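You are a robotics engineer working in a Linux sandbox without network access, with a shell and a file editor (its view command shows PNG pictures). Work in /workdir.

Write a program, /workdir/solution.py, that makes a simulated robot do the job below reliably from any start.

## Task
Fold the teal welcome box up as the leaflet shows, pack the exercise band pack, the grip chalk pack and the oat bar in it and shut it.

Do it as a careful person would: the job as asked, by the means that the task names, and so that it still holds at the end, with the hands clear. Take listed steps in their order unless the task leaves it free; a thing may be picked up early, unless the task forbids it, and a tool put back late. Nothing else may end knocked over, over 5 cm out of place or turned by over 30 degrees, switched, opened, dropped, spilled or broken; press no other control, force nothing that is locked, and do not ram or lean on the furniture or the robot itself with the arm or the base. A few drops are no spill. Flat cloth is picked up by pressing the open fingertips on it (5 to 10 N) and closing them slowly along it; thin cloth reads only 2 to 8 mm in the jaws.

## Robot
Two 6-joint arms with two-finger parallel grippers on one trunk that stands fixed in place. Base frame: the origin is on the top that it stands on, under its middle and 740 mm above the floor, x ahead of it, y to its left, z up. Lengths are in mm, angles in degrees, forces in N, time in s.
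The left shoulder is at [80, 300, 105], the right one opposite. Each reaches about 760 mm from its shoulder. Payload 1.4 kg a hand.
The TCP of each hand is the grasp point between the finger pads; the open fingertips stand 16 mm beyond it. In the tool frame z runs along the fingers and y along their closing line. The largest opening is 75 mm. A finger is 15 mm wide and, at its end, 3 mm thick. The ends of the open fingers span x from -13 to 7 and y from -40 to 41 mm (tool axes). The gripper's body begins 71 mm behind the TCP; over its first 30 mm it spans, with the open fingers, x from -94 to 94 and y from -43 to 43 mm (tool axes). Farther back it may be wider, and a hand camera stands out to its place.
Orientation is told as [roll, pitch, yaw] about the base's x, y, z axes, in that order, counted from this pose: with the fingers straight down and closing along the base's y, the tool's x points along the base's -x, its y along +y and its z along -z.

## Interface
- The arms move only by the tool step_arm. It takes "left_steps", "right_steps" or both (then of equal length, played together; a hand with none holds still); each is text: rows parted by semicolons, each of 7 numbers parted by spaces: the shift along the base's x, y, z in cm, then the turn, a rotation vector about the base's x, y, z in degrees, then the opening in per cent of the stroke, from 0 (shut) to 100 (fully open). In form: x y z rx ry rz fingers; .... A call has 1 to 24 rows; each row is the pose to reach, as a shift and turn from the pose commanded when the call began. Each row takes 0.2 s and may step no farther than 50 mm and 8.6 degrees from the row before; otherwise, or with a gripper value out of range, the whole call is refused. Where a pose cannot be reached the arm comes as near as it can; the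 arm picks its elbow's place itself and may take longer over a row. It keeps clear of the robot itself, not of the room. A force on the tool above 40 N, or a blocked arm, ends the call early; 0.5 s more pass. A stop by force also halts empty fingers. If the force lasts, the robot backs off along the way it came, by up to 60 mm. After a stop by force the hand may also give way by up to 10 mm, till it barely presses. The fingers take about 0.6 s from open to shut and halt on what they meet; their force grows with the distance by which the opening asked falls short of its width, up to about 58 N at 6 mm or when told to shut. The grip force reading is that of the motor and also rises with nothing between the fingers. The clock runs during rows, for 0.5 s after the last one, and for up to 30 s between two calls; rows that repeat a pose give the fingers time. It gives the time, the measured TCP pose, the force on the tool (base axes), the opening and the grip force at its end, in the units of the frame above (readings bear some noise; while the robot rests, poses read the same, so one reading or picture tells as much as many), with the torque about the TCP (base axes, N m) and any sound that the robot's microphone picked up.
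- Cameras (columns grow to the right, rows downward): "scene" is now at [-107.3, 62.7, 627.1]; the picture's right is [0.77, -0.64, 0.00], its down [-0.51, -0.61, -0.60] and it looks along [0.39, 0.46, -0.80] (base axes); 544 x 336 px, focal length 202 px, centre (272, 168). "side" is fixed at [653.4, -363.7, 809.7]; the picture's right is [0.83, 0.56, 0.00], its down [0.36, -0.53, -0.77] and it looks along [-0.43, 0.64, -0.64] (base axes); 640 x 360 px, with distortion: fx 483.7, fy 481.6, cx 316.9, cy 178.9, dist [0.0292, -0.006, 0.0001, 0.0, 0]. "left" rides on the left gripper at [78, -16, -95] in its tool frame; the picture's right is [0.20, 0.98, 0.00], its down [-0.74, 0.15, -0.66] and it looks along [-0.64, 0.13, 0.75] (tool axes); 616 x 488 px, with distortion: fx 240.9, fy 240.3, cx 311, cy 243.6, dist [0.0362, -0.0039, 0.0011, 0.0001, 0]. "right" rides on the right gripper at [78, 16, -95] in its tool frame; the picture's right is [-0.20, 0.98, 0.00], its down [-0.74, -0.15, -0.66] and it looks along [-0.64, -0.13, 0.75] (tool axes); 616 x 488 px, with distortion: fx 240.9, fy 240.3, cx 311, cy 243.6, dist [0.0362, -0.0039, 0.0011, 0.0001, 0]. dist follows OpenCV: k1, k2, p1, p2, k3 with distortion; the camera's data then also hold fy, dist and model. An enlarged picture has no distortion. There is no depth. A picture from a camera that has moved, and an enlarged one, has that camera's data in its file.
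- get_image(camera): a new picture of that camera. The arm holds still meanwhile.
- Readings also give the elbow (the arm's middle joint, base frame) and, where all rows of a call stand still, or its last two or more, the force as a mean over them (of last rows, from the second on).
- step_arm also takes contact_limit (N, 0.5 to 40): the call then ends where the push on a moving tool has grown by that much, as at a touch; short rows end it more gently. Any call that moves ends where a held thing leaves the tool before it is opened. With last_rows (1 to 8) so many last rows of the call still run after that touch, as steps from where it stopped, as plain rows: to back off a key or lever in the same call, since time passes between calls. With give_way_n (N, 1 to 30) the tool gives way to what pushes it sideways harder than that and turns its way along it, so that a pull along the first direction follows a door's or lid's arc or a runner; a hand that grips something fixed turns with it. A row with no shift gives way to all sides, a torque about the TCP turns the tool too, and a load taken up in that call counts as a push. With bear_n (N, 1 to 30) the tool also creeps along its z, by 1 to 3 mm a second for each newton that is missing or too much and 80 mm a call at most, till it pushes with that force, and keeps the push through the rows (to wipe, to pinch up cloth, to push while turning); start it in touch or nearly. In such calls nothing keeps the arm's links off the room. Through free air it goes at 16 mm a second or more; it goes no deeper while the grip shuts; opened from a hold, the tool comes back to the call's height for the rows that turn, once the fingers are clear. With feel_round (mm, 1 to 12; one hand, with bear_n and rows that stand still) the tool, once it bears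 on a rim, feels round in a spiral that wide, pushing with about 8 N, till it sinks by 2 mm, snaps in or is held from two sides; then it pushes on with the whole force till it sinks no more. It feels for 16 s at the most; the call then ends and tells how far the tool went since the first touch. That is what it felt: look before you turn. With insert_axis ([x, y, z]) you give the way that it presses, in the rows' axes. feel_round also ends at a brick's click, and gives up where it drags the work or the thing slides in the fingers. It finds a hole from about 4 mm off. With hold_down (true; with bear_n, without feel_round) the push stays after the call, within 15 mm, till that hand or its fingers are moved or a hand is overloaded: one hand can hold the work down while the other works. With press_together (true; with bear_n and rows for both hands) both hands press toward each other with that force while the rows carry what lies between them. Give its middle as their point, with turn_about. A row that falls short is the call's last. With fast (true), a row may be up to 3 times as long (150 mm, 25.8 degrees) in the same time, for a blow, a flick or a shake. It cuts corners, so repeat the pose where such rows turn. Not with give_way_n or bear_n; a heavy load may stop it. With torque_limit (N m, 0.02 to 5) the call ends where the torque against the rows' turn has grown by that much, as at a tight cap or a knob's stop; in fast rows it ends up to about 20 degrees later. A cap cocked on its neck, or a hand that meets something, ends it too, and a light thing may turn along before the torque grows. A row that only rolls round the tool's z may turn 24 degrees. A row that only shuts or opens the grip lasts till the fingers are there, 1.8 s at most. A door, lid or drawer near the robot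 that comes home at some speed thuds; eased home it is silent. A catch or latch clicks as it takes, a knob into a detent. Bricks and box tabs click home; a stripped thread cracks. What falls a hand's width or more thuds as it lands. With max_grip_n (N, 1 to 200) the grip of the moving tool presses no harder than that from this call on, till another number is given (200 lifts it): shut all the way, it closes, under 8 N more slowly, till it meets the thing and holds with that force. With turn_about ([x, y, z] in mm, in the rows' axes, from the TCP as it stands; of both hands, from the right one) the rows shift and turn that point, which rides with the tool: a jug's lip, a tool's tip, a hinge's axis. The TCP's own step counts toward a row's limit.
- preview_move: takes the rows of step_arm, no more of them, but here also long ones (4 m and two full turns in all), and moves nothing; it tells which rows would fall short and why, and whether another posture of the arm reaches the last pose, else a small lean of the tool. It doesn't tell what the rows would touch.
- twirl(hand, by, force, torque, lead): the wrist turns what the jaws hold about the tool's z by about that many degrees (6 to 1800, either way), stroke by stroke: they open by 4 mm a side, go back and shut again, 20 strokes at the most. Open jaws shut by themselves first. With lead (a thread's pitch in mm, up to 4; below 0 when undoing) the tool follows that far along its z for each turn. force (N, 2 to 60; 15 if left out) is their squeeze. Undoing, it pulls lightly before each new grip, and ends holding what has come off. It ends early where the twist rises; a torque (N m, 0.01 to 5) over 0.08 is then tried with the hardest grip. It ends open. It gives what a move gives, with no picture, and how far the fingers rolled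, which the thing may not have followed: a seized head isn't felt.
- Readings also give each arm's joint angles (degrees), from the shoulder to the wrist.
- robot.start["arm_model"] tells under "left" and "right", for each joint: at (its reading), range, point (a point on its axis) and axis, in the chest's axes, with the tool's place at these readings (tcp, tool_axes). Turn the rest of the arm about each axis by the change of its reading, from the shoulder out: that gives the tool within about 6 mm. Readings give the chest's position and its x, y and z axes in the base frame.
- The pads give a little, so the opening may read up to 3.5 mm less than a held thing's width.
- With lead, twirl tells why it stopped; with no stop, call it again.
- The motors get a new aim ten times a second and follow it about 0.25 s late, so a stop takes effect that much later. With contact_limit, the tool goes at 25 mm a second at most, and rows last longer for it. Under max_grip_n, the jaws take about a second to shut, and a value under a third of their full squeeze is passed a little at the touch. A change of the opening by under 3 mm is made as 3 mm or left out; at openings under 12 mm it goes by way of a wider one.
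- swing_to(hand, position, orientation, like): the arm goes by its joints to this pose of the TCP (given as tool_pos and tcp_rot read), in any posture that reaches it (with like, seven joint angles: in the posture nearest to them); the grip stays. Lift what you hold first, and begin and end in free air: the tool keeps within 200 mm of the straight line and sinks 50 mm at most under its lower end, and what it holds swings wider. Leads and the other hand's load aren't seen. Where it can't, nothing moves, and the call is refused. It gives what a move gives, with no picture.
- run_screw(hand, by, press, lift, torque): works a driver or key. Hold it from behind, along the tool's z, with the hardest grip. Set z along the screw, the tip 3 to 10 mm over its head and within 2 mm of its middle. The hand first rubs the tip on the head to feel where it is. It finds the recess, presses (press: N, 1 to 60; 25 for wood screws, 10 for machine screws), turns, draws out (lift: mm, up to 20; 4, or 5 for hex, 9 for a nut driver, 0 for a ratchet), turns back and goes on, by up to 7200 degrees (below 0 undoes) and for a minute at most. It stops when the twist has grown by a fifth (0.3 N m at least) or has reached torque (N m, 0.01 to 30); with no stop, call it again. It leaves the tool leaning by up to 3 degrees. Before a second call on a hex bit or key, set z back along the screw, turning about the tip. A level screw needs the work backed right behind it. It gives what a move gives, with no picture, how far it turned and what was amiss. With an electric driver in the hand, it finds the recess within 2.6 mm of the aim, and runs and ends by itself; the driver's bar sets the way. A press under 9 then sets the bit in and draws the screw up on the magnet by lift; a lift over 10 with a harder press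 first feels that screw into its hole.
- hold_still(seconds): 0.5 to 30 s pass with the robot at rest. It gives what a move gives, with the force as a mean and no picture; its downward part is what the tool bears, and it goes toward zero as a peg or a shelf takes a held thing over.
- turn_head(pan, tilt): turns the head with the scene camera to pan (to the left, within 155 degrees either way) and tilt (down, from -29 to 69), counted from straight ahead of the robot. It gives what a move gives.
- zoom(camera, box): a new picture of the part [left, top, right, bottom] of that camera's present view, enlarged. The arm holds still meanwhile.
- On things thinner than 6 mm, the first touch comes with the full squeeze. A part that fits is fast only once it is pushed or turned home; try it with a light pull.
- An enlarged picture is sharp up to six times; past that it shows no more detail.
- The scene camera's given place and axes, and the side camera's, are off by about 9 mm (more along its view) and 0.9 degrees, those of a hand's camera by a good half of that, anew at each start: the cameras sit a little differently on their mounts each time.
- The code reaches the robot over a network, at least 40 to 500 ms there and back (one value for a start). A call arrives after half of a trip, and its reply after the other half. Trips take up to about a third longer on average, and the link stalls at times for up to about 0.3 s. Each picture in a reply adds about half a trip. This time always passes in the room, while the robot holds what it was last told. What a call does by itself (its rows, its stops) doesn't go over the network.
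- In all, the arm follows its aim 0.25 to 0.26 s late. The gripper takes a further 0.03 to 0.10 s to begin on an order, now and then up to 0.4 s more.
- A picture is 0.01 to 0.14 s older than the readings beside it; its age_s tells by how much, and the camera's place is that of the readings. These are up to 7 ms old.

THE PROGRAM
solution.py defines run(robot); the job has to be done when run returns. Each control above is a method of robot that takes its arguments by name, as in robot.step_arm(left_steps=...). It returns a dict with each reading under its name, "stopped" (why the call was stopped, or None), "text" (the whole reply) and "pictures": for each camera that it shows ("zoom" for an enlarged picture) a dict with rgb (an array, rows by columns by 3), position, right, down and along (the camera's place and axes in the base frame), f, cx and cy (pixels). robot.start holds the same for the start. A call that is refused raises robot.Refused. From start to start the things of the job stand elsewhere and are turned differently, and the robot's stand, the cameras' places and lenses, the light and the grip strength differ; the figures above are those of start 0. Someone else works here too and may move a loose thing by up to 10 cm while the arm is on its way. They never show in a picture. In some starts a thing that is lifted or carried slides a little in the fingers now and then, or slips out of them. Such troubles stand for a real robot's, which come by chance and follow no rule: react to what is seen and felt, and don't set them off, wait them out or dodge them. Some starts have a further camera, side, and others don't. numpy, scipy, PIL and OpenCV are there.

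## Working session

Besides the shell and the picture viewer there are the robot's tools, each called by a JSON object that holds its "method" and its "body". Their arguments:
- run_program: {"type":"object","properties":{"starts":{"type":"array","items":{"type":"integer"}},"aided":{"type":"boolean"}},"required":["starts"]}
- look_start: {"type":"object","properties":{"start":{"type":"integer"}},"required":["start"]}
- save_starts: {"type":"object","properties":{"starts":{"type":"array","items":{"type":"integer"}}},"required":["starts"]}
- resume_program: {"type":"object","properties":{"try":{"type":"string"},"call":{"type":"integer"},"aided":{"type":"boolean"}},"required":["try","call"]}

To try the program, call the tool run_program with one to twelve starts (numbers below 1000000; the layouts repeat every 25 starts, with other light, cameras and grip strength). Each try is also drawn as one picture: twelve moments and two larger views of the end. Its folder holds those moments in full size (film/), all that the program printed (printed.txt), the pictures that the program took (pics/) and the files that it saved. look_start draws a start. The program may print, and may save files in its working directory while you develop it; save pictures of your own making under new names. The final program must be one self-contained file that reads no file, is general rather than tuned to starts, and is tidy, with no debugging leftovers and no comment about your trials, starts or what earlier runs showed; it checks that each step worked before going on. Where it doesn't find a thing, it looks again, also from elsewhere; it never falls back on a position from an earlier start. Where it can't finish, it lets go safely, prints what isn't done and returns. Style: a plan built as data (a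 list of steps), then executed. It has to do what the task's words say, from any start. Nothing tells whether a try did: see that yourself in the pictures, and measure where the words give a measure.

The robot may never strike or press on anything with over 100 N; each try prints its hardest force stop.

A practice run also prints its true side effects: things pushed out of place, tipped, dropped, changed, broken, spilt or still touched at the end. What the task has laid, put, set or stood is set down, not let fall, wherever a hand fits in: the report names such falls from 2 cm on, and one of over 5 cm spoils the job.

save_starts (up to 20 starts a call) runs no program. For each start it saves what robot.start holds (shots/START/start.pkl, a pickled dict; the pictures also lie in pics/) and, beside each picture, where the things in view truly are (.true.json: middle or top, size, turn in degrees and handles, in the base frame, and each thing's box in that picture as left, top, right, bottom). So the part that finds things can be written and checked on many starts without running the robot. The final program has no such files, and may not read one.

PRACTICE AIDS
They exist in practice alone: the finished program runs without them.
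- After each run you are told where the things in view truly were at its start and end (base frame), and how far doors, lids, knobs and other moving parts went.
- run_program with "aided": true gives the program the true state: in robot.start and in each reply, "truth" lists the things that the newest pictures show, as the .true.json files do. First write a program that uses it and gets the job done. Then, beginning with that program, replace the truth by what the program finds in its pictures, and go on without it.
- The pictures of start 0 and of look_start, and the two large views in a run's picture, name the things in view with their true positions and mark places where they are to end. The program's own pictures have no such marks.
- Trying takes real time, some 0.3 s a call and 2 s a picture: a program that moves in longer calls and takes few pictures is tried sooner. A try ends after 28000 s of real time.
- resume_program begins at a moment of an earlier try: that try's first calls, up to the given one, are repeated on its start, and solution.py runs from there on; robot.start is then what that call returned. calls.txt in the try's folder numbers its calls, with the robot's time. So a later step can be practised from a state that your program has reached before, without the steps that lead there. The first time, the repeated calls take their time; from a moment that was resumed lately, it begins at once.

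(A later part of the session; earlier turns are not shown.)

```bash
cd /workdir && ls && wc -l src/*.py
```

```text
__pycache__
exp
mk.sh
old
pics
runs
shots
solution.py
src
start0
tmp
tools
  100 src/a_geom.py
  279 src/b_arm.py
   29 src/box0.py
  304 src/c_vis.py
  228 src/d_cal.py
   63 src/dev.py
  106 src/e_act.py
  301 src/f_fold.py
  111 src/g_pack.py
  108 src/h_lid.py
  126 src/i_job.py
   94 src/lib0.py
   14 src/tips0.py
   37 src/vis0.py
 1900 total
```

```bash
cd /workdir && cat src/a_geom.py src/b_arm.py
```

```text
from functools import lru_cache
from itertools import product

import cv2
import numpy as np
from scipy.optimize import least_squares
from scipy.spatial.transform import Rotation

HANDS = ("left", "right")
SIGN = {"left": 1, "right": -1}
EX, EY, EZ = np.eye(3)
DOWN = np.diag([-1.0, 1.0, -1.0])


class Trouble(Exception):
    """A step did not work."""


# ------------------------------------------------------------------ geometry

def vec(*a):
    return np.array(a, float)


def unit(v):
    v = np.asarray(v, float)
    return v / np.linalg.norm(v)


def rot(v):
    """Rotation matrix of a rotation vector in degrees."""
    return cv2.Rodrigues(np.radians(np.asarray(v, float)))[0]


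def rotvec(R):
    return np.degrees(Rotation.from_matrix(R).as_rotvec())


def rot_z(a):
    return rot([0, 0, a])


def sind(a):
    return np.sin(np.radians(a))


def cosd(a):
    return np.cos(np.radians(a))


def heading(v):
    return np.degrees(np.arctan2(v[1], v[0]))


def wrap(a):
    return (a + 180) % 360 - 180


def frame(z, y):
    """Tool axes with the fingers along z, closing as nearly along y as can be."""
    z, y = unit(z), np.asarray(y, float)
    y = unit(y - z * (y @ z))
    return np.column_stack([np.cross(y, z), y, z])


def pointing(azimuth, tilt, roll):
    """Tool axes: the fingers lean by tilt toward azimuth. At roll 0 they close in the plane of that lean,
    with the camera to the right of it."""
    return rot_z(azimuth) @ rot([0, -tilt, 0]) @ rot_z(90 + roll) @ DOWN


def project(cam, P):
    d = np.asarray(P, float) - cam["position"]
    z = np.maximum(d @ cam["along"], 1.0)
    x, y = d @ cam["right"] / z, d @ cam["down"] / z
    if cam.get("dist") is not None:
        k1, k2, p1, p2, _ = cam["dist"]
        r2 = np.minimum(x * x + y * y, 4.0)
        k = 1 + k1 * r2 + k2 * r2 * r2
        x, y = x * k + 2 * p1 * x * y + p2 * (r2 + 2 * x * x), y * k + p1 * (r2 + 2 * y * y) + 2 * p2 * x * y
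    return np.stack([cam["cx"] + cam["f"] * x, cam["cy"] + cam.get("fy", cam["f"]) * y], -1)


def cam_axes(cam):
    return np.column_stack([cam["right"], cam["down"], cam["along"]])


def placed(cam, p, A):
    return dict(cam, position=p, right=A[:, 0], down=A[:, 1], along=A[:, 2])


def shifted(cam, x):
    """The camera moved by x[:3] and turned by x[3:6], in base axes."""
    return placed(cam, cam["position"] + x[:3], rot(x[3:6]) @ cam_axes(cam))


def sample(img, uv):
    uv = uv.astype(np.float32) - 0.5
    return cv2.remap(img, uv[..., 0], uv[..., 1], cv2.INTER_LINEAR, borderValue=(np.nan,) * 3)


# ---------------------------------------------------------------------- arms

JOINTS = [0, 1, 3, 4, 5, 6]
TIP = 16.0
# Spread of an arm's unknown errors: camera mount, joint zeros, foot, joint scales, sag.
ARM_SPREAD = np.r_[[6] * 3, [0.4] * 3, 1, 1, 1, 2, 2, 2, 6, 6, 2.5, 0.5, 0.8, 0.3, 0.6, 1.5, 0.6, 0.6, 0.5, 0.3, 0.12, 0.15]
STIFFNESS = vec(80, 80, 80, 10, 10, 10)
PLAY = vec(0.16, 0.07, 0.04, 0.05, 0.07, 0.07)
HAND_BALLS = np.array([[-3, 0, 4, 13], [-14, 0, -18, 22], [-20, 0, -45, 30], [-55, 0, -50, 30], [-43, 0, -115, 33], [-43, 0, -155, 34],
                       [90, 0, -111, 32], [45, 0, -118, 18], [10, 0, -120, 14], [-80, 0, -98, 20]]
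                      + [[x, y, -73, 26] for x in (-12, -43, -74) for y in (-25, 25)], float)
POST_BALLS = np.array([[0, 0, 20, 50]] + [[-0.2 * z, 0, z, 28] for z in range(70, 500, 40)], float)


def room(a, b):
    """The least distance between two sets of balls."""
    return (np.linalg.norm(a[:, None, :3] - b[None, :, :3], axis=2) - a[:, None, 3] - b[None, :, 3]).min()


class Arm:
    """One arm: its model, its measured errors and what it was last told."""

    def __init__(self, hand, start):
        m = start["arm_model"][hand]
        chest = np.round(np.array(start["chest position"]) / 5) * 5
        self.hand = hand
        self.at = np.array(m["at"])[JOINTS]
        self.lo, self.hi = (np.array(m["range"])[JOINTS] + [1.5, -1.5]).T
        self.points = np.array(m["point"])[JOINTS] + chest
        self.axes = np.array([unit(m["axis"][j]) for j in JOINTS])
        self.tcp = np.array(m["tcp"]) + chest
        self.tool = frame(m["tool_axes"][2], m["tool_axes"][1])
        cam = start["pictures"][hand]
        self.lens = {k: v for k, v in cam.items() if k != "rgb"}
        self.mount = self.tool.T @ (cam["position"] - self.tcp), self.tool.T @ cam_axes(cam)
        self.err = np.zeros(len(ARM_SPREAD))
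        self.q = self.at.copy()          # joints as read
        self.aim = self.at.copy()        # joints as wanted
        self.told = self.at.copy()       # joints as commanded
        self.way = np.zeros(6)           # the way each joint last moved, -1 to 1
        self.lag = np.ones((2, 6))       # friction lag as a share of the usual one, for each way
        self.grip = 100.0
        self.push = np.zeros(3)          # the force that the fingertips are to exert

    def chain(self, q):
        """Tool pose, joint points and joint axes of the faultless arm."""
        R, t, P, A = np.eye(3), np.zeros(3), [], []
        for point, axis, a in zip(self.points, self.axes, np.radians(q - self.at)):
            P.append(R @ point + t)
            A.append(R @ axis)
            R = R @ cv2.Rodrigues(axis * a)[0]
            t = P[-1] - R @ point
        return R @ self.tcp + t, R @ self.tool, np.array(P), np.array(A)

    def load(self, q):
        """Rough gravity torques at the shoulder and the elbow."""
        upper, fore, tool = sind(q[1]), sind(q[1] + q[2] - 13), sind(q[1] + q[2] + q[3])
        elbow = 5.0 * fore + 1.0 * tool
        return vec(elbow + 8.5 * upper, elbow)

    def pose(self, q=None, err=None, way=None):
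        """Where the tool truly is at these joint readings."""
        q, e = self.q if q is None else q, self.err if err is None else err
        true = q + e[6:12] + e[18:24] * (q - self.at) / 90
        true[1:3] += e[24:26] * (self.load(q) - [7, 5])
        if way is not None:
            true -= PLAY * way
        p, R = self.chain(true)[:2]
        B = rot(e[15:18])
        return B @ (p - self.points[0]) + self.points[0] + e[12:15], B @ R

    def tip(self, q=None):
        """The point between the fingertips, and the tool's axes."""
        p, R = self.pose(q)
        return p + R[:, 2] * TIP, R

    def camera(self, q=None, err=None, way=None):
        e = self.err if err is None else err
        p, R = self.pose(q, e, way)
        return p + R @ (self.mount[0] + e[:3]), R @ rot(e[3:6]) @ self.mount[1]

    def solve(self, p, R, q=None, turn_weight=150.0):
        """Joint readings that bring the fingertips to a pose, and by how much they miss it."""
        q = np.array(self.aim if q is None else q)
        w = np.r_[1, 1, 1, [turn_weight] * 3]
        for _ in range(40):
            at, A = self.tip(q)
            miss = np.r_[p - at, cv2.Rodrigues(R @ A.T)[0].ravel()] * w
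            if np.abs(miss).max() < 0.05:
                break
            t, A, points, axes = self.chain(q)
            jac = np.vstack([np.cross(axes, t + A[:, 2] * TIP - points).T, axes.T]) * w[:, None]
            slope = jac.T @ miss
            jac[:, ((q <= self.lo) & (slope < 0)) | ((q >= self.hi) & (slope > 0))] = 0
            step = np.degrees(np.linalg.solve(jac.T @ jac + 10 * np.eye(6), jac.T @ miss))
            if np.abs(step).max() < 0.003:
                break
            q = np.clip(q + step * min(1, 20 / np.abs(step).max()), self.lo, self.hi)
        return q, np.linalg.norm(miss)

    def reach(self, p, R):
        """Like solve, but from a natural posture instead of the present one."""
        yaw = heading(p - 190 * R[:, 2] - self.points[0])
        q = vec(yaw * self.axes[0][2], 10, 100, 60, 90, 0)
        roll = wrap(heading(rot_z(-yaw) @ R[:, 1]) - 90) * self.axes[5][2]
        q[5] = np.clip(roll, -110, 110)
        return self.solve(np.asarray(p, float), R, q)

    def spheres(self, q):
        """Balls (x, y, z, radius) that roughly fill the hand, and those that fill the arm up to the forearm."""
        p, R, P, A = self.chain(q)
        hand = [[*(p + R @ ball[:3]), ball[3]] for ball in HAND_BALLS]
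        hand += [[*P[3], 38], [*(P[4] + A[4] * 20 * np.sign(A[4] @ (P[4] - P[5]))), 38]]
        limbs = [[*(P[0] * [1, 1, 0] + [0, 0, 45]), 42]]
        limbs += [[*(P[1] + (P[2] - P[1]) * t), 37] for t in np.linspace(0, 1, 7)]
        limbs += [[*(P[2] + (P[3] - P[2]) * t), 35] for t in (0.2, 0.4, 0.6, 0.8)]
        return np.array(hand), np.array(limbs)

    def friction(self, q):
        """The usual lag of each joint behind its command."""
        shoulder, elbow = np.abs(self.load(q))
        return vec(0.5, 0.45 + 0.1 * shoulder, 0.6 + 0.1 * elbow, 0.92, 0.95, 0.97)

    def command(self, q, way, push):
        """The joints to command so that the arm stands at q and its fingertips exert push."""
        p, R, points, axes = self.chain(q)
        torque = np.cross(axes, p + R[:, 2] * TIP - points) @ push / 1000
        return q + np.degrees(torque / STIFFNESS) + way * self.friction(q) * np.where(way > 0, self.lag[1], self.lag[0])

    def give(self):
        """The matrix of how far the fingertips yield to one newton."""
        p, R, points, axes = self.chain(self.aim)
        levers = np.cross(axes, p + R[:, 2] * TIP - points)
        return levers.T @ (levers / STIFFNESS[:, None]) / 1000

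    def learn(self, moved):
        """Refine the friction lag from where a free move came to rest."""
        lag = (self.told - self.q) * self.way / self.friction(self.q)
        for j in np.nonzero((np.abs(moved) > 1.5) & (np.abs(self.way) > 0.99) & (np.abs(lag - 1) < 0.9))[0]:
            k = int(self.way[j] > 0)
            gap = lag[j] - self.lag[k, j]
            self.lag[k, j] += 0.3 * gap
            self.lag[1 - k, j] += 0.1 * gap

    def line(self, poses, step=25.0, turn=6.0):
        """Rows (joints, opening, push) along straight lines through poses (p, R[, opening[, push]])."""
        q, grip, push, rows = self.aim, self.grip, self.push, []
        p, R = self.tip(q)
        for goal in poses:
            grip = goal[2] if len(goal) > 2 and goal[2] is not None else grip
            before, push = push, np.array(goal[3] if len(goal) > 3 else (0, 0, 0), float)
            dp, dr = goal[0] - p, rotvec(goal[1] @ R.T)
            n = int(max(np.linalg.norm(dp) / step, np.linalg.norm(dr) / turn) * 0.999) + 1
            for k in range(1, n + 1):
                q, miss = self.solve(p + dp * k / n, rot(dr * k / n) @ R, q, 40.0)
                if miss > 12:
                    raise Trouble(f"the {self.hand} arm does not reach {np.round(goal[0])}")
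                rows.append((q, grip, before + (push - before) * k / n))
            p, R = goal[:2]
        return rows

    def arc(self, goal, grip=None, start=None):
        """Rows that turn all joints evenly to the goal's joints."""
        start = self.aim if start is None else start
        ends = [self.chain(start + (goal - start) * k / 6)[:2] for k in range(7)]
        n = max(max(np.linalg.norm(b[0] - a[0]) / 36, np.linalg.norm(rotvec(b[1] @ a[1].T)) / 6.5)
                for a, b in zip(ends, ends[1:]))
        n = int(6 * n) + 1
        return [(start + (goal - start) * k / n, self.grip if grip is None else grip, np.zeros(3)) for k in range(1, n + 1)]


class Body:
    """The robot: plays joint rows on both arms and keeps the newest readings."""

    def __init__(self, robot):
        self.robot = robot
        self.arms = {h: Arm(h, robot.start) for h in HANDS}
        self.reply = robot.start
        self.heard = ""

    def note(self, reply):
        self.reply = reply
        self.heard += reply["text"].lower()
        for h, arm in self.arms.items():
            arm.q = np.array(reply[h + "_joint angles"])[JOINTS]
        return reply

    def gap(self, hand):
        return self.reply[hand + "_finger_gap"]

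    def clearance(self, hand, q, other=None):
        """Room between an arm at joints q and the rest of the robot."""
        mate = self.arms["right" if hand == "left" else "left"]
        own, limbs = self.arms[hand].spheres(q)
        rest = np.vstack([*mate.spheres(mate.aim if other is None else other), POST_BALLS])
        return min(room(own, limbs[:7]), room(np.vstack([own, limbs]), rest))

    def play(self, free=False, **rows):
        """Play rows, each joint led by its friction lag. With free, nothing is being touched."""
        options = {k: rows.pop(k) for k in list(rows) if k not in HANDS}
        n = max(len(r) for r in rows.values())
        last = {h: (self.arms[h].aim, self.arms[h].told, self.arms[h].way) for h in rows}
        began = {h: self.arms[h].aim for h in rows}
        plan = []
        for k in range(n):
            goal, parts = {}, 1
            for h, r in rows.items():
                arm, (q0, told0, way) = self.arms[h], last[h][:3]
                q, grip, push = r[min(k, len(r) - 1)]
                way = np.clip(way + (q - q0) / 0.12, -1, 1)
                goal[h] = (q, arm.command(q, way, push), way, grip, push)
                (p0, R0), (p1, R1) = arm.chain(told0)[:2], arm.chain(goal[h][1])[:2]
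                parts = max(parts, int(max(np.linalg.norm(p1 - p0) / 47, np.linalg.norm(rotvec(R1 @ R0.T)) / 8.3)) + 1)
            for i in range(1, parts + 1):
                plan.append({h: (*(a + (b - a) * i / parts for a, b in zip(last[h][:2], goal[h][:2])), *goal[h][2:])
                             for h in rows})
            last = goal
        for k in range(0, len(plan), 24):
            part, text = plan[k:k + 24], {}
            for h in rows:
                arm = self.arms[h]
                p0, R0 = arm.chain(arm.told)[:2]
                poses = [(*arm.chain(row[h][1])[:2], row[h][3]) for row in part]
                text[h + "_steps"] = "; ".join(
                    " ".join(f"{v:.3f}" for v in (*(p - p0) / 10, *rotvec(R @ R0.T), np.clip(g, 0, 100))) for p, R, g in poses)
            reply = self.note(self.robot.step_arm(**text, **options))
            stopped = reply["stopped"] or ("out of reach" if "out of reach" in reply["text"] else None)
            for h in rows:
                arm = self.arms[h]
                arm.aim, arm.told, arm.way, arm.grip, arm.push = part[-1][h]
                if stopped:
                    arm.aim, arm.told, arm.way, arm.push = arm.q.copy(), arm.q.copy(), np.zeros(6), np.zeros(3)
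            if reply["stopped"]:
                self.regain([h for h in HANDS if h not in rows])
            if stopped:
                return stopped
        if free:
            for h in rows:
                self.arms[h].learn(self.arms[h].aim - began[h])
        return None

    def regain(self, hands):
        """A stop sets the command of an idle hand, too, to where it is: give it back its push."""
        for h in hands:
            arm = self.arms[h]
            arm.told, arm.way = arm.q.copy(), np.zeros(6)
            push, arm.push = arm.push, np.zeros(3)
            if np.linalg.norm(push) > 0.5:
                self.play(**{h: [(arm.aim, arm.grip, push * part) for part in (0.4, 0.7, 1)]})

    def anchor(self, hand):
        """Command a free hand to where it is, so that no error of the relative steps is carried along."""
        arm = self.arms[hand]
        q = arm.q.copy()
        try:
            self.note(self.robot.swing_to(hand=hand, position=list(self.reply[hand + "_tool_pos"]),
                                          orientation=list(self.reply[hand + "_tcp_rot"]), like=list(self.reply[hand + "_joint angles"])))
        except self.robot.Refused:
            return
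        arm.aim, arm.told, arm.way = q, q.copy(), np.zeros(6)

    def trim(self, *hands, within=1.2):
        """Nudge free hands that came to rest off their aim."""
        for _ in range(3):
            rows = {}
            for h in hands:
                arm = self.arms[h]
                off = arm.aim - arm.q
                if np.linalg.norm(arm.tip(arm.aim)[0] - arm.tip()[0]) > within or np.abs(off).max() > 1.0:
                    for j in np.nonzero((off * arm.way > 0.08) & (np.abs(arm.way) > 0.99))[0]:
                        k = int(arm.way[j] > 0)
                        arm.lag[k, j] = min(2.0, arm.lag[k, j] + abs(off[j]) / arm.friction(arm.q)[j])
                    arm.way = np.where(np.abs(off) > 0.08, np.sign(off), 0.5 * arm.way)
                    rows[h] = [(arm.aim, arm.grip, arm.push)]
            if not rows:
                return
            self.play(**rows)
```

```bash
cd /workdir && cat src/c_vis.py
```

```text
# ----------------------------------------------------------------- the blank
# Box axes: origin under the middle of the floor, x toward the lid, z up.

EAR = [(57.5, 85), (57.5, 130.5), (61, 134.2), (94, 134.2), (108.5, 109.5), (109.5, 85)]
FRONT_EAR = [(-x, y) for x, y in EAR]
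WING = [(114.5, 77.2), (117, 87), (123, 96), (132, 105), (143, 114), (160, 125), (193, 125), (210, 77.2)]
NOTCH = [(-101, 0), (-102.5, 5.5), (-106, 9.3), (-111.5, 11)]
TUCK_END = [(216, 72), (250, 72), (259, 69.6), (265.6, 63), (268, 54), (268, 0)]
HALF_OUTLINE = [
    NOTCH + [(-111.5, 85)] + FRONT_EAR[:0:-1],
    [(-55.5, 136), (-55.5, 146.3), (-51.5, 146.3), (-48.5, 208), (-39, 208)], [(-18, 208), (18, 208)],
    [(39, 208), (48.5, 208), (51.5, 146.3), (55.5, 146.3), (55.5, 136)],
    EAR[1:], WING[1:] + [(216, 77.2)] + TUCK_END,
    [(-17, 79), (-17, 83.6), (-39.5, 83.6), (-39.5, 79), (-17, 79)],
    [(17, 79), (39.5, 79), (39.5, 83.6), (17, 83.6), (17, 79)]]


def box_panels():
    """Each panel's parent, a point on its crease, the crease's axis, and its outline in the flat blank."""
    def both(half):
        return half + [(x, -y) for x, y in half[::-1] if y]

    panels = {"floor": (None, (0, 0), EY, both([(-54, 88.3), (54, 88.3)])),
              "front": ("floor", (-54, 0), EY, both(NOTCH + [(-111.5, 85), (-54, 85)])),
              "back": ("floor", (54, 0), -EY, both([(54, 85), (112.2, 85)])),
              "lid": ("back", (112.2, 0), -EY, both([(112.2, 77.2), (216, 77.2)])),
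              "tuck": ("lid", (216, 0), -EY, both(TUCK_END))}
    for h, s in SIGN.items():
        for name, parent, outline in (
                ("front ear", "front", FRONT_EAR), ("back ear", "back", EAR), ("wing", "lid", WING),
                ("wall", "floor", [(-55.5, 88.3), (-55.5, 146.3), (55.5, 146.3), (55.5, 88.3)]),
                ("top", h + " wall", [(-51.5, 146.3), (-51.5, 153.1), (51.5, 153.1), (51.5, 146.3)]),
                ("inner", h + " top", [(-51.5, 153.1), (-48.5, 208), (48.5, 208), (51.5, 153.1)])):
            panels[f"{h} {name}"] = (parent, (0, s * outline[0][1]), s * EX, [(x, s * y) for x, y in outline])
    return panels


PANELS = box_panels()


def panel_pose(name, folds):
    """The turn and shift that take a panel from the flat blank to where it is with creases bent by folds."""
    parent, point, axis, _ = PANELS[name]
    if parent is None:
        return np.eye(3), np.zeros(3)
    (A, t), R, pivot = panel_pose(parent, folds), rot(axis * folds.get(name, 0)), vec(*point, 1.5)
    return A @ R, A @ (pivot - R @ pivot) + t


def on_panel(name, folds, *P):
    R, t = panel_pose(name, folds)
    return R @ vec(*P) + t


def flat_outline():
    """Points along the cut edges of the flat blank, with their outward normals."""
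    points, normals = [], []
    for line in HALF_OUTLINE:
        for a, b in zip(np.array(line, float), np.array(line[1:], float)):
            n, t = max(1, round(np.linalg.norm(b - a) / 5)), unit(b - a)
            for k in range(n):
                for s in (1, -1):
                    points.append([*((a + (b - a) * (k + 0.5) / n) * [1, s]), 3])
                    normals.append([-t[1], t[0] * s, 0])
    return np.array(points), np.array(normals)


FLAT_POINTS, FLAT_NORMALS = flat_outline()


def panel_rims():
    """Each panel's mask, and points round both its faces with their outward normals and whether the edge is cut."""
    masks, rims = {}, {}
    for name, (_, _, _, outline) in PANELS.items():
        outline = np.array(outline, float)
        masks[name] = cv2.fillPoly(np.zeros((1200, 1200), np.uint8), [np.round(outline * 2 + 600).astype(np.int32)], 1)
        turning = np.sign(cv2.contourArea(outline.astype(np.float32), True))
        rim = []
        for a, b in zip(outline, np.roll(outline, -1, 0)):
            n, t = max(1, round(np.linalg.norm(b - a) / 5)), unit(b - a) * turning
            rim += [[*(a + (b - a) * (k + 0.5) / n), z, t[1], -t[0], 0] for k in range(n) for z in (0, 3)]
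        rims[name] = np.array(rim)
    return masks, rims


MASKS, RIMS = panel_rims()
OUTSIDE = {name: cv2.distanceTransform(1 - mask, cv2.DIST_L2, 5) / 2 for name, mask in MASKS.items()}


@lru_cache
def hand_points(hand, gap):
    """Points on a hand's surface, in tool axes from the fingertips. A finger is a triangle with its straight edge at +x."""
    def block(*spans):
        return np.stack(np.meshgrid(*[np.linspace(a, b, int((b - a) / 12) + 2) for a, b in spans]), -1).reshape(-1, 3)

    fingers = []
    for z in (0, 5, 10, 16, 22, 29, 36, 44, 52, 60, 68, 78):
        wide, thick = np.interp(z, (0, 8, 52, 68), (5, 13, 60, 93)), np.interp(z, (0, 20, 30, 65), (2.5, 5.5, 9, 27))
        fingers += [(x, s * (gap / 2 + y), -z) for s in (1, -1) for y in (0, thick) for x in np.linspace(-wide, 7, int(wide / 12) + 2)]
    motor = [(31 * cosd(a) - 43, 31 * sind(a), -z) for a in range(0, 360, 24) for z in range(110, 215, 13)]
    side = -18 * SIGN[hand]
    stalk = [(x, side * x / 85 + y, x / 12 - z) for x in range(-10, 80, 10) for y in (-6, 6) for z in (132, 143)]
    return np.vstack([fingers, block((-93, 7), (-45, 45), (-103, -79)), block((-92, -70), (-17, 17), (-127, -110)), motor,
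                      stalk, block((74, 106), (side - 15, side + 15), (-143, -111))])


def card_room(points, folds):
    """The least distance from points in box axes to the card."""
    least = np.inf
    for name in PANELS:
        R, t = panel_pose(name, folds)
        P = (points - t) @ R
        inside = np.clip(P[:, :2], -299, 299)
        u, v = (inside * 2 + 600.5).astype(int).T
        least = min(least, np.hypot(OUTSIDE[name][v, u] + np.abs(P[:, :2] - inside).max(1), P[:, 2] - 1.5).min() - 1.5)
    return least


def first_card(origin, points, poses):
    """For rays through points: how far along each the first card lies (1 at the point), and whether it shows a face."""
    near, face = np.full(len(points), np.inf), np.zeros(len(points), bool)
    for name, (R, t) in poses.items():
        o, d = (origin - t) @ R, (points - origin) @ R
        for z in (0, 3):
            s = (z - o[2]) / np.where(np.abs(d[:, 2]) < 1e-6, 1e-6, d[:, 2])
            u, v = np.clip((o[:2] + s[:, None] * d[:, :2]) * 2 + 600.5, 0, 1199).astype(int).T
            hit = (MASKS[name][v, u] > 0) & (s > 0) & (s < near)
            near[hit], face[hit] = s[hit], (o[2] > 1.5) == (z == 3)
    return near, face


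def rim_points(folds, chosen=None):
    """The rim points of the folded box and their normals and tangents, all or only the chosen."""
    parts = []
    for name, rim in RIMS.items():
        R, t = panel_pose(name, folds)
        parts.append(np.hstack([rim[:, :3] @ R.T + t, rim[:, 3:] @ R.T, np.cross(EZ, rim[:, 3:]) @ R.T]))
    parts = np.vstack(parts)
    return np.split(parts if chosen is None else parts[chosen], 3, axis=1)


RIM_PANEL = np.array([name for name, rim in RIMS.items() for _ in rim])


def seen_rims(cam, folds, balls):
    """Which rim points show as an edge of the teal, with no ball of the arms before them."""
    poses, origin = {name: panel_pose(name, folds) for name in PANELS}, cam["position"]
    P, N, T = rim_points(folds)
    rays = (P - origin) / np.linalg.norm(P - origin, axis=1)[:, None]
    out = np.cross(rays, T)
    slant = (out * N).sum(1)
    out *= (np.sign(slant) / np.linalg.norm(out, axis=1))[:, None]
    near, face = first_card(origin, P - N * 1.0, poses)
    seen = face & (np.abs(near - 1) < 0.002) & first_card(origin, P - out * 3, poses)[1]
    for step in (0.9, 1.8):
        seen &= ~first_card(origin, P + out * step, poses)[1]
    for *middle, radius in balls:
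        d = vec(*middle) - origin
        along = rays @ d
        seen &= (d @ d - along ** 2 > (radius + 4) ** 2) | (along > np.linalg.norm(P - origin, axis=1) + radius)
    return np.nonzero(seen)[0]


def teal_maps(rgb):
    """How teal each pixel is, whether it counts as card, and its brightness."""
    r, g, b = cv2.split(cv2.GaussianBlur(rgb.astype(np.float32), (0, 0), 0.7))
    total, teal = r + g + b + 12, (g + b) / 2 - r
    card = (2 * teal / total > 0.27) & ((b - g) / total < 0.2) & ((g - b) / total < 0.13)
    return teal, card.astype(np.float32), total / 3


def find_edges(maps, cam, P, N, T, span):
    """For outline points P with normals N and tangents T, the nearest place across the outline where the card ends."""
    teal, card, light = maps
    uv = project(cam, P)
    t = project(cam, P + T * 0.5) - uv
    n = np.column_stack([t[:, 1], -t[:, 0]])
    n /= np.linalg.norm(n, axis=1)[:, None] + 1e-9
    n *= np.sign(((project(cam, P + N * 0.5) - uv) * n).sum(1))[:, None]
    d = P - cam["position"]
    ok = (d @ cam["along"] > 0.45 * np.linalg.norm(d, axis=1)) & (uv > 2).all(1) & (uv < vec(*teal.shape[::-1]) - 2).all(1)
    s = np.arange(-span - 3, span + 3.1, 0.5)
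    grid = np.where(ok[:, None, None], uv[:, None] + n[:, None] * s[None, :, None], 0)
    T, C, L = sample(teal, grid), sample(card, grid) > 0.5, sample(light, grid)
    hit = np.zeros(C.shape, bool)
    hit[:, 6:-7] = C[:, 6:-7] & ~C[:, 7:-6] & C[:, 2:-11] & ~C[:, 10:-3]
    nearest = np.where(hit, np.abs(s), 1e3).argmin(1)
    ok &= hit.any(1)
    off = np.zeros(len(P))
    for i in np.nonzero(ok)[0]:
        j = nearest[i]
        a = T[i, j - 6:j + 8]
        half = (a[:4].mean() + a[-4:].min()) / 2
        k = np.argmax(a < half)
        hidden = a[-4:].min() > -3 and L[i, j + 6] < 0.8 * L[i, j - 5]
        if np.isnan(a).any() or hidden or k == 0:
            ok[i] = False
        else:
            off[i] = s[j - 7 + k] + 0.5 * (a[k - 1] - half) / (a[k - 1] - a[k])
    return ok, uv + n * off[:, None], n


def fit_outline(cam, place, spread, spans):
    """Fit a picture to the flat blank. place(x) gives the camera in box axes for parameters x.

    Returns x, its information matrix, and the count of outline points that agree."""
    maps, x, spread = teal_maps(cam["rgb"]), np.zeros(len(spread)), np.asarray(spread, float)
    for span in spans:
        ok, found, n = find_edges(maps, place(x), FLAT_POINTS, FLAT_NORMALS, np.cross(EZ, FLAT_NORMALS), span)

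        def miss(x):
            return ((project(place(x), FLAT_POINTS[ok]) - found[ok]) * n[ok]).sum(1)

        scale = max(0.5, span / 5)
        for _ in range(4):
            r = miss(x)
            jac = np.column_stack([(miss(x + d) - r) / 0.01 for d in np.eye(len(x)) * 0.01])
            w = 1 / (1 + (r / scale) ** 2) / scale ** 2 / (4 if span > 6 else 1)
            info = jac.T @ (jac * w[:, None])
            x = x - np.linalg.solve(info + np.diag(spread ** -2), jac.T @ (w * r) + x / spread ** 2)
    return x, info, int((np.abs(miss(x)) < 1).sum())


def fit_box(cam, box, folds, spread, balls, spans):
    """Fit the box's place and the angles of the creases named in spread to a picture.

    Returns the place, the angles, their standard errors, and for each panel the rim points that agree and that should show."""
    maps, names = teal_maps(cam["rgb"]), list(spread)[1:]
    spread = np.r_[spread["box"], [spread[n] for n in names]]
    x = np.zeros(len(spread))

    def state(x):
        return in_box(cam, box + x[:3]), {**folds, **{n: folds.get(n, 0) + v for n, v in zip(names, x[3:])}}

    for span in spans:
        view, bent = state(x)
        R = rot_z(-box[2] - x[2])
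        seen = seen_rims(view, bent, np.column_stack([(balls[:, :3] - [*(box + x[:3])[:2], 0]) @ R.T, balls[:, 3]]))
        ok, found, n = find_edges(maps, view, *rim_points(bent, seen), span)

        def miss(x):
            view, bent = state(x)
            return ((project(view, rim_points(bent, seen[ok])[0]) - found[ok]) * n[ok]).sum(1)

        scale = max(0.7, span / 5)
        jac = np.column_stack([(miss(x + d) - miss(x)) / 0.01 for d in np.eye(len(x)) * 0.01])
        for _ in range(4):
            r = miss(x)
            w = 1 / (1 + (r / scale) ** 2) / scale ** 2 / 4
            info = jac.T @ (jac * w[:, None]) + np.diag(spread ** -2.0)
            x = x - np.linalg.solve(info, jac.T @ (w * r) + x / spread ** 2)
    agree = RIM_PANEL[seen[ok][np.abs(miss(x)) < 1.5]]
    errors = dict(zip(["x", "y", "yaw"] + names, np.sqrt(np.diag(np.linalg.inv(info)))))
    return box + x[:3], state(x)[1], errors, {name: ((agree == name).sum(), (RIM_PANEL[seen] == name).sum()) for name in PANELS}


def in_box(cam, box):
    """The camera in the axes of a box that stands at (x, y, yaw)."""
    R = rot_z(-box[2])
    return placed(cam, R @ (cam["position"] - [box[0], box[1], 0]), R @ cam_axes(cam))


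def search_blank(cam):
    """Rough (x, y, yaw) of the flat blank: the turn and shift that best cover the teal on the table."""
    cell, x0, y0, n = 4.0, -200.0, -400.0, (190, 290)
    X, Y = np.meshgrid(x0 + cell * np.arange(n[0]), y0 + cell * np.arange(n[1]), indexing="ij")
    uv = project(cam, np.dstack([X, Y, X * 0 + 3]))
    teal, card, light = (np.nan_to_num(sample(m, uv)) for m in teal_maps(cam["rgb"]))
    evidence = (card - (teal < -0.12 * light)).astype(np.float32)
    half = np.array([p for line in HALF_OUTLINE[:6] for p in line], float)
    shape = np.vstack([half, half[::-1] * [1, -1]])
    best, r = (0, None), 76
    padded = np.pad(evidence, r)
    for yaw in range(-180, 180, 3):
        model = np.zeros((2 * r + 1, 2 * r + 1), np.float32)
        cv2.fillPoly(model, [np.round((shape @ rot_z(yaw)[:2, :2].T)[:, ::-1] / cell + r).astype(np.int32)], 1)
        score = cv2.matchTemplate(padded, 2 * model - cv2.dilate(model, np.ones((9, 9))), cv2.TM_CCORR) / model.sum()
        i, j = np.unravel_index(score.argmax(), score.shape)
        if score[i, j] > best[0]:
            best = (score[i, j], vec(x0 + cell * i, y0 + cell * j, yaw))
    return best[1] if best[0] > 0.45 else None


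def find_tip(cam, p, R, side):
    """The pixel of the apex of one open finger, seen against something lighter."""
    red = cv2.GaussianBlur(cam["rgb"][..., 0].astype(np.float32), (0, 0), 0.6)
    origin = project(cam, p + R @ [0, 39 * side, TIP])
    d = unit(origin - project(cam, p + R @ [0, 40 * side, -4])) * cam["f"] / 135
    across = vec(-d[1], d[0])
    A, B = np.meshgrid(np.arange(-26, 22, 0.1), np.arange(-22, 22, 0.1), indexing="ij")
    patch = np.nan_to_num(sample(red, origin + A[..., None] * d + B[..., None] * across))
    back, finger = np.median(patch[200:]), np.percentile(patch[:60], 8)
    dark = cv2.morphologyEx((patch < (finger + back) / 2).astype(np.uint8), cv2.MORPH_OPEN, np.ones((9, 9)))
    labels = cv2.connectedComponents(dark)[1]
    root = labels[:5][labels[:5] > 0]
    if not len(root) or back < 1.4 * finger:
        return None
    blob = labels == np.bincount(root).argmax()
    i = np.nonzero(blob.any(1))[0].max()
    if not 70 < i < 440 or blob[i - 20].sum() > 100:
        return None
    return origin + A[i, 0] * d + (B[0, 0] + 0.1 * np.nonzero(blob[i - 20:i - 5])[1].mean()) * across
```

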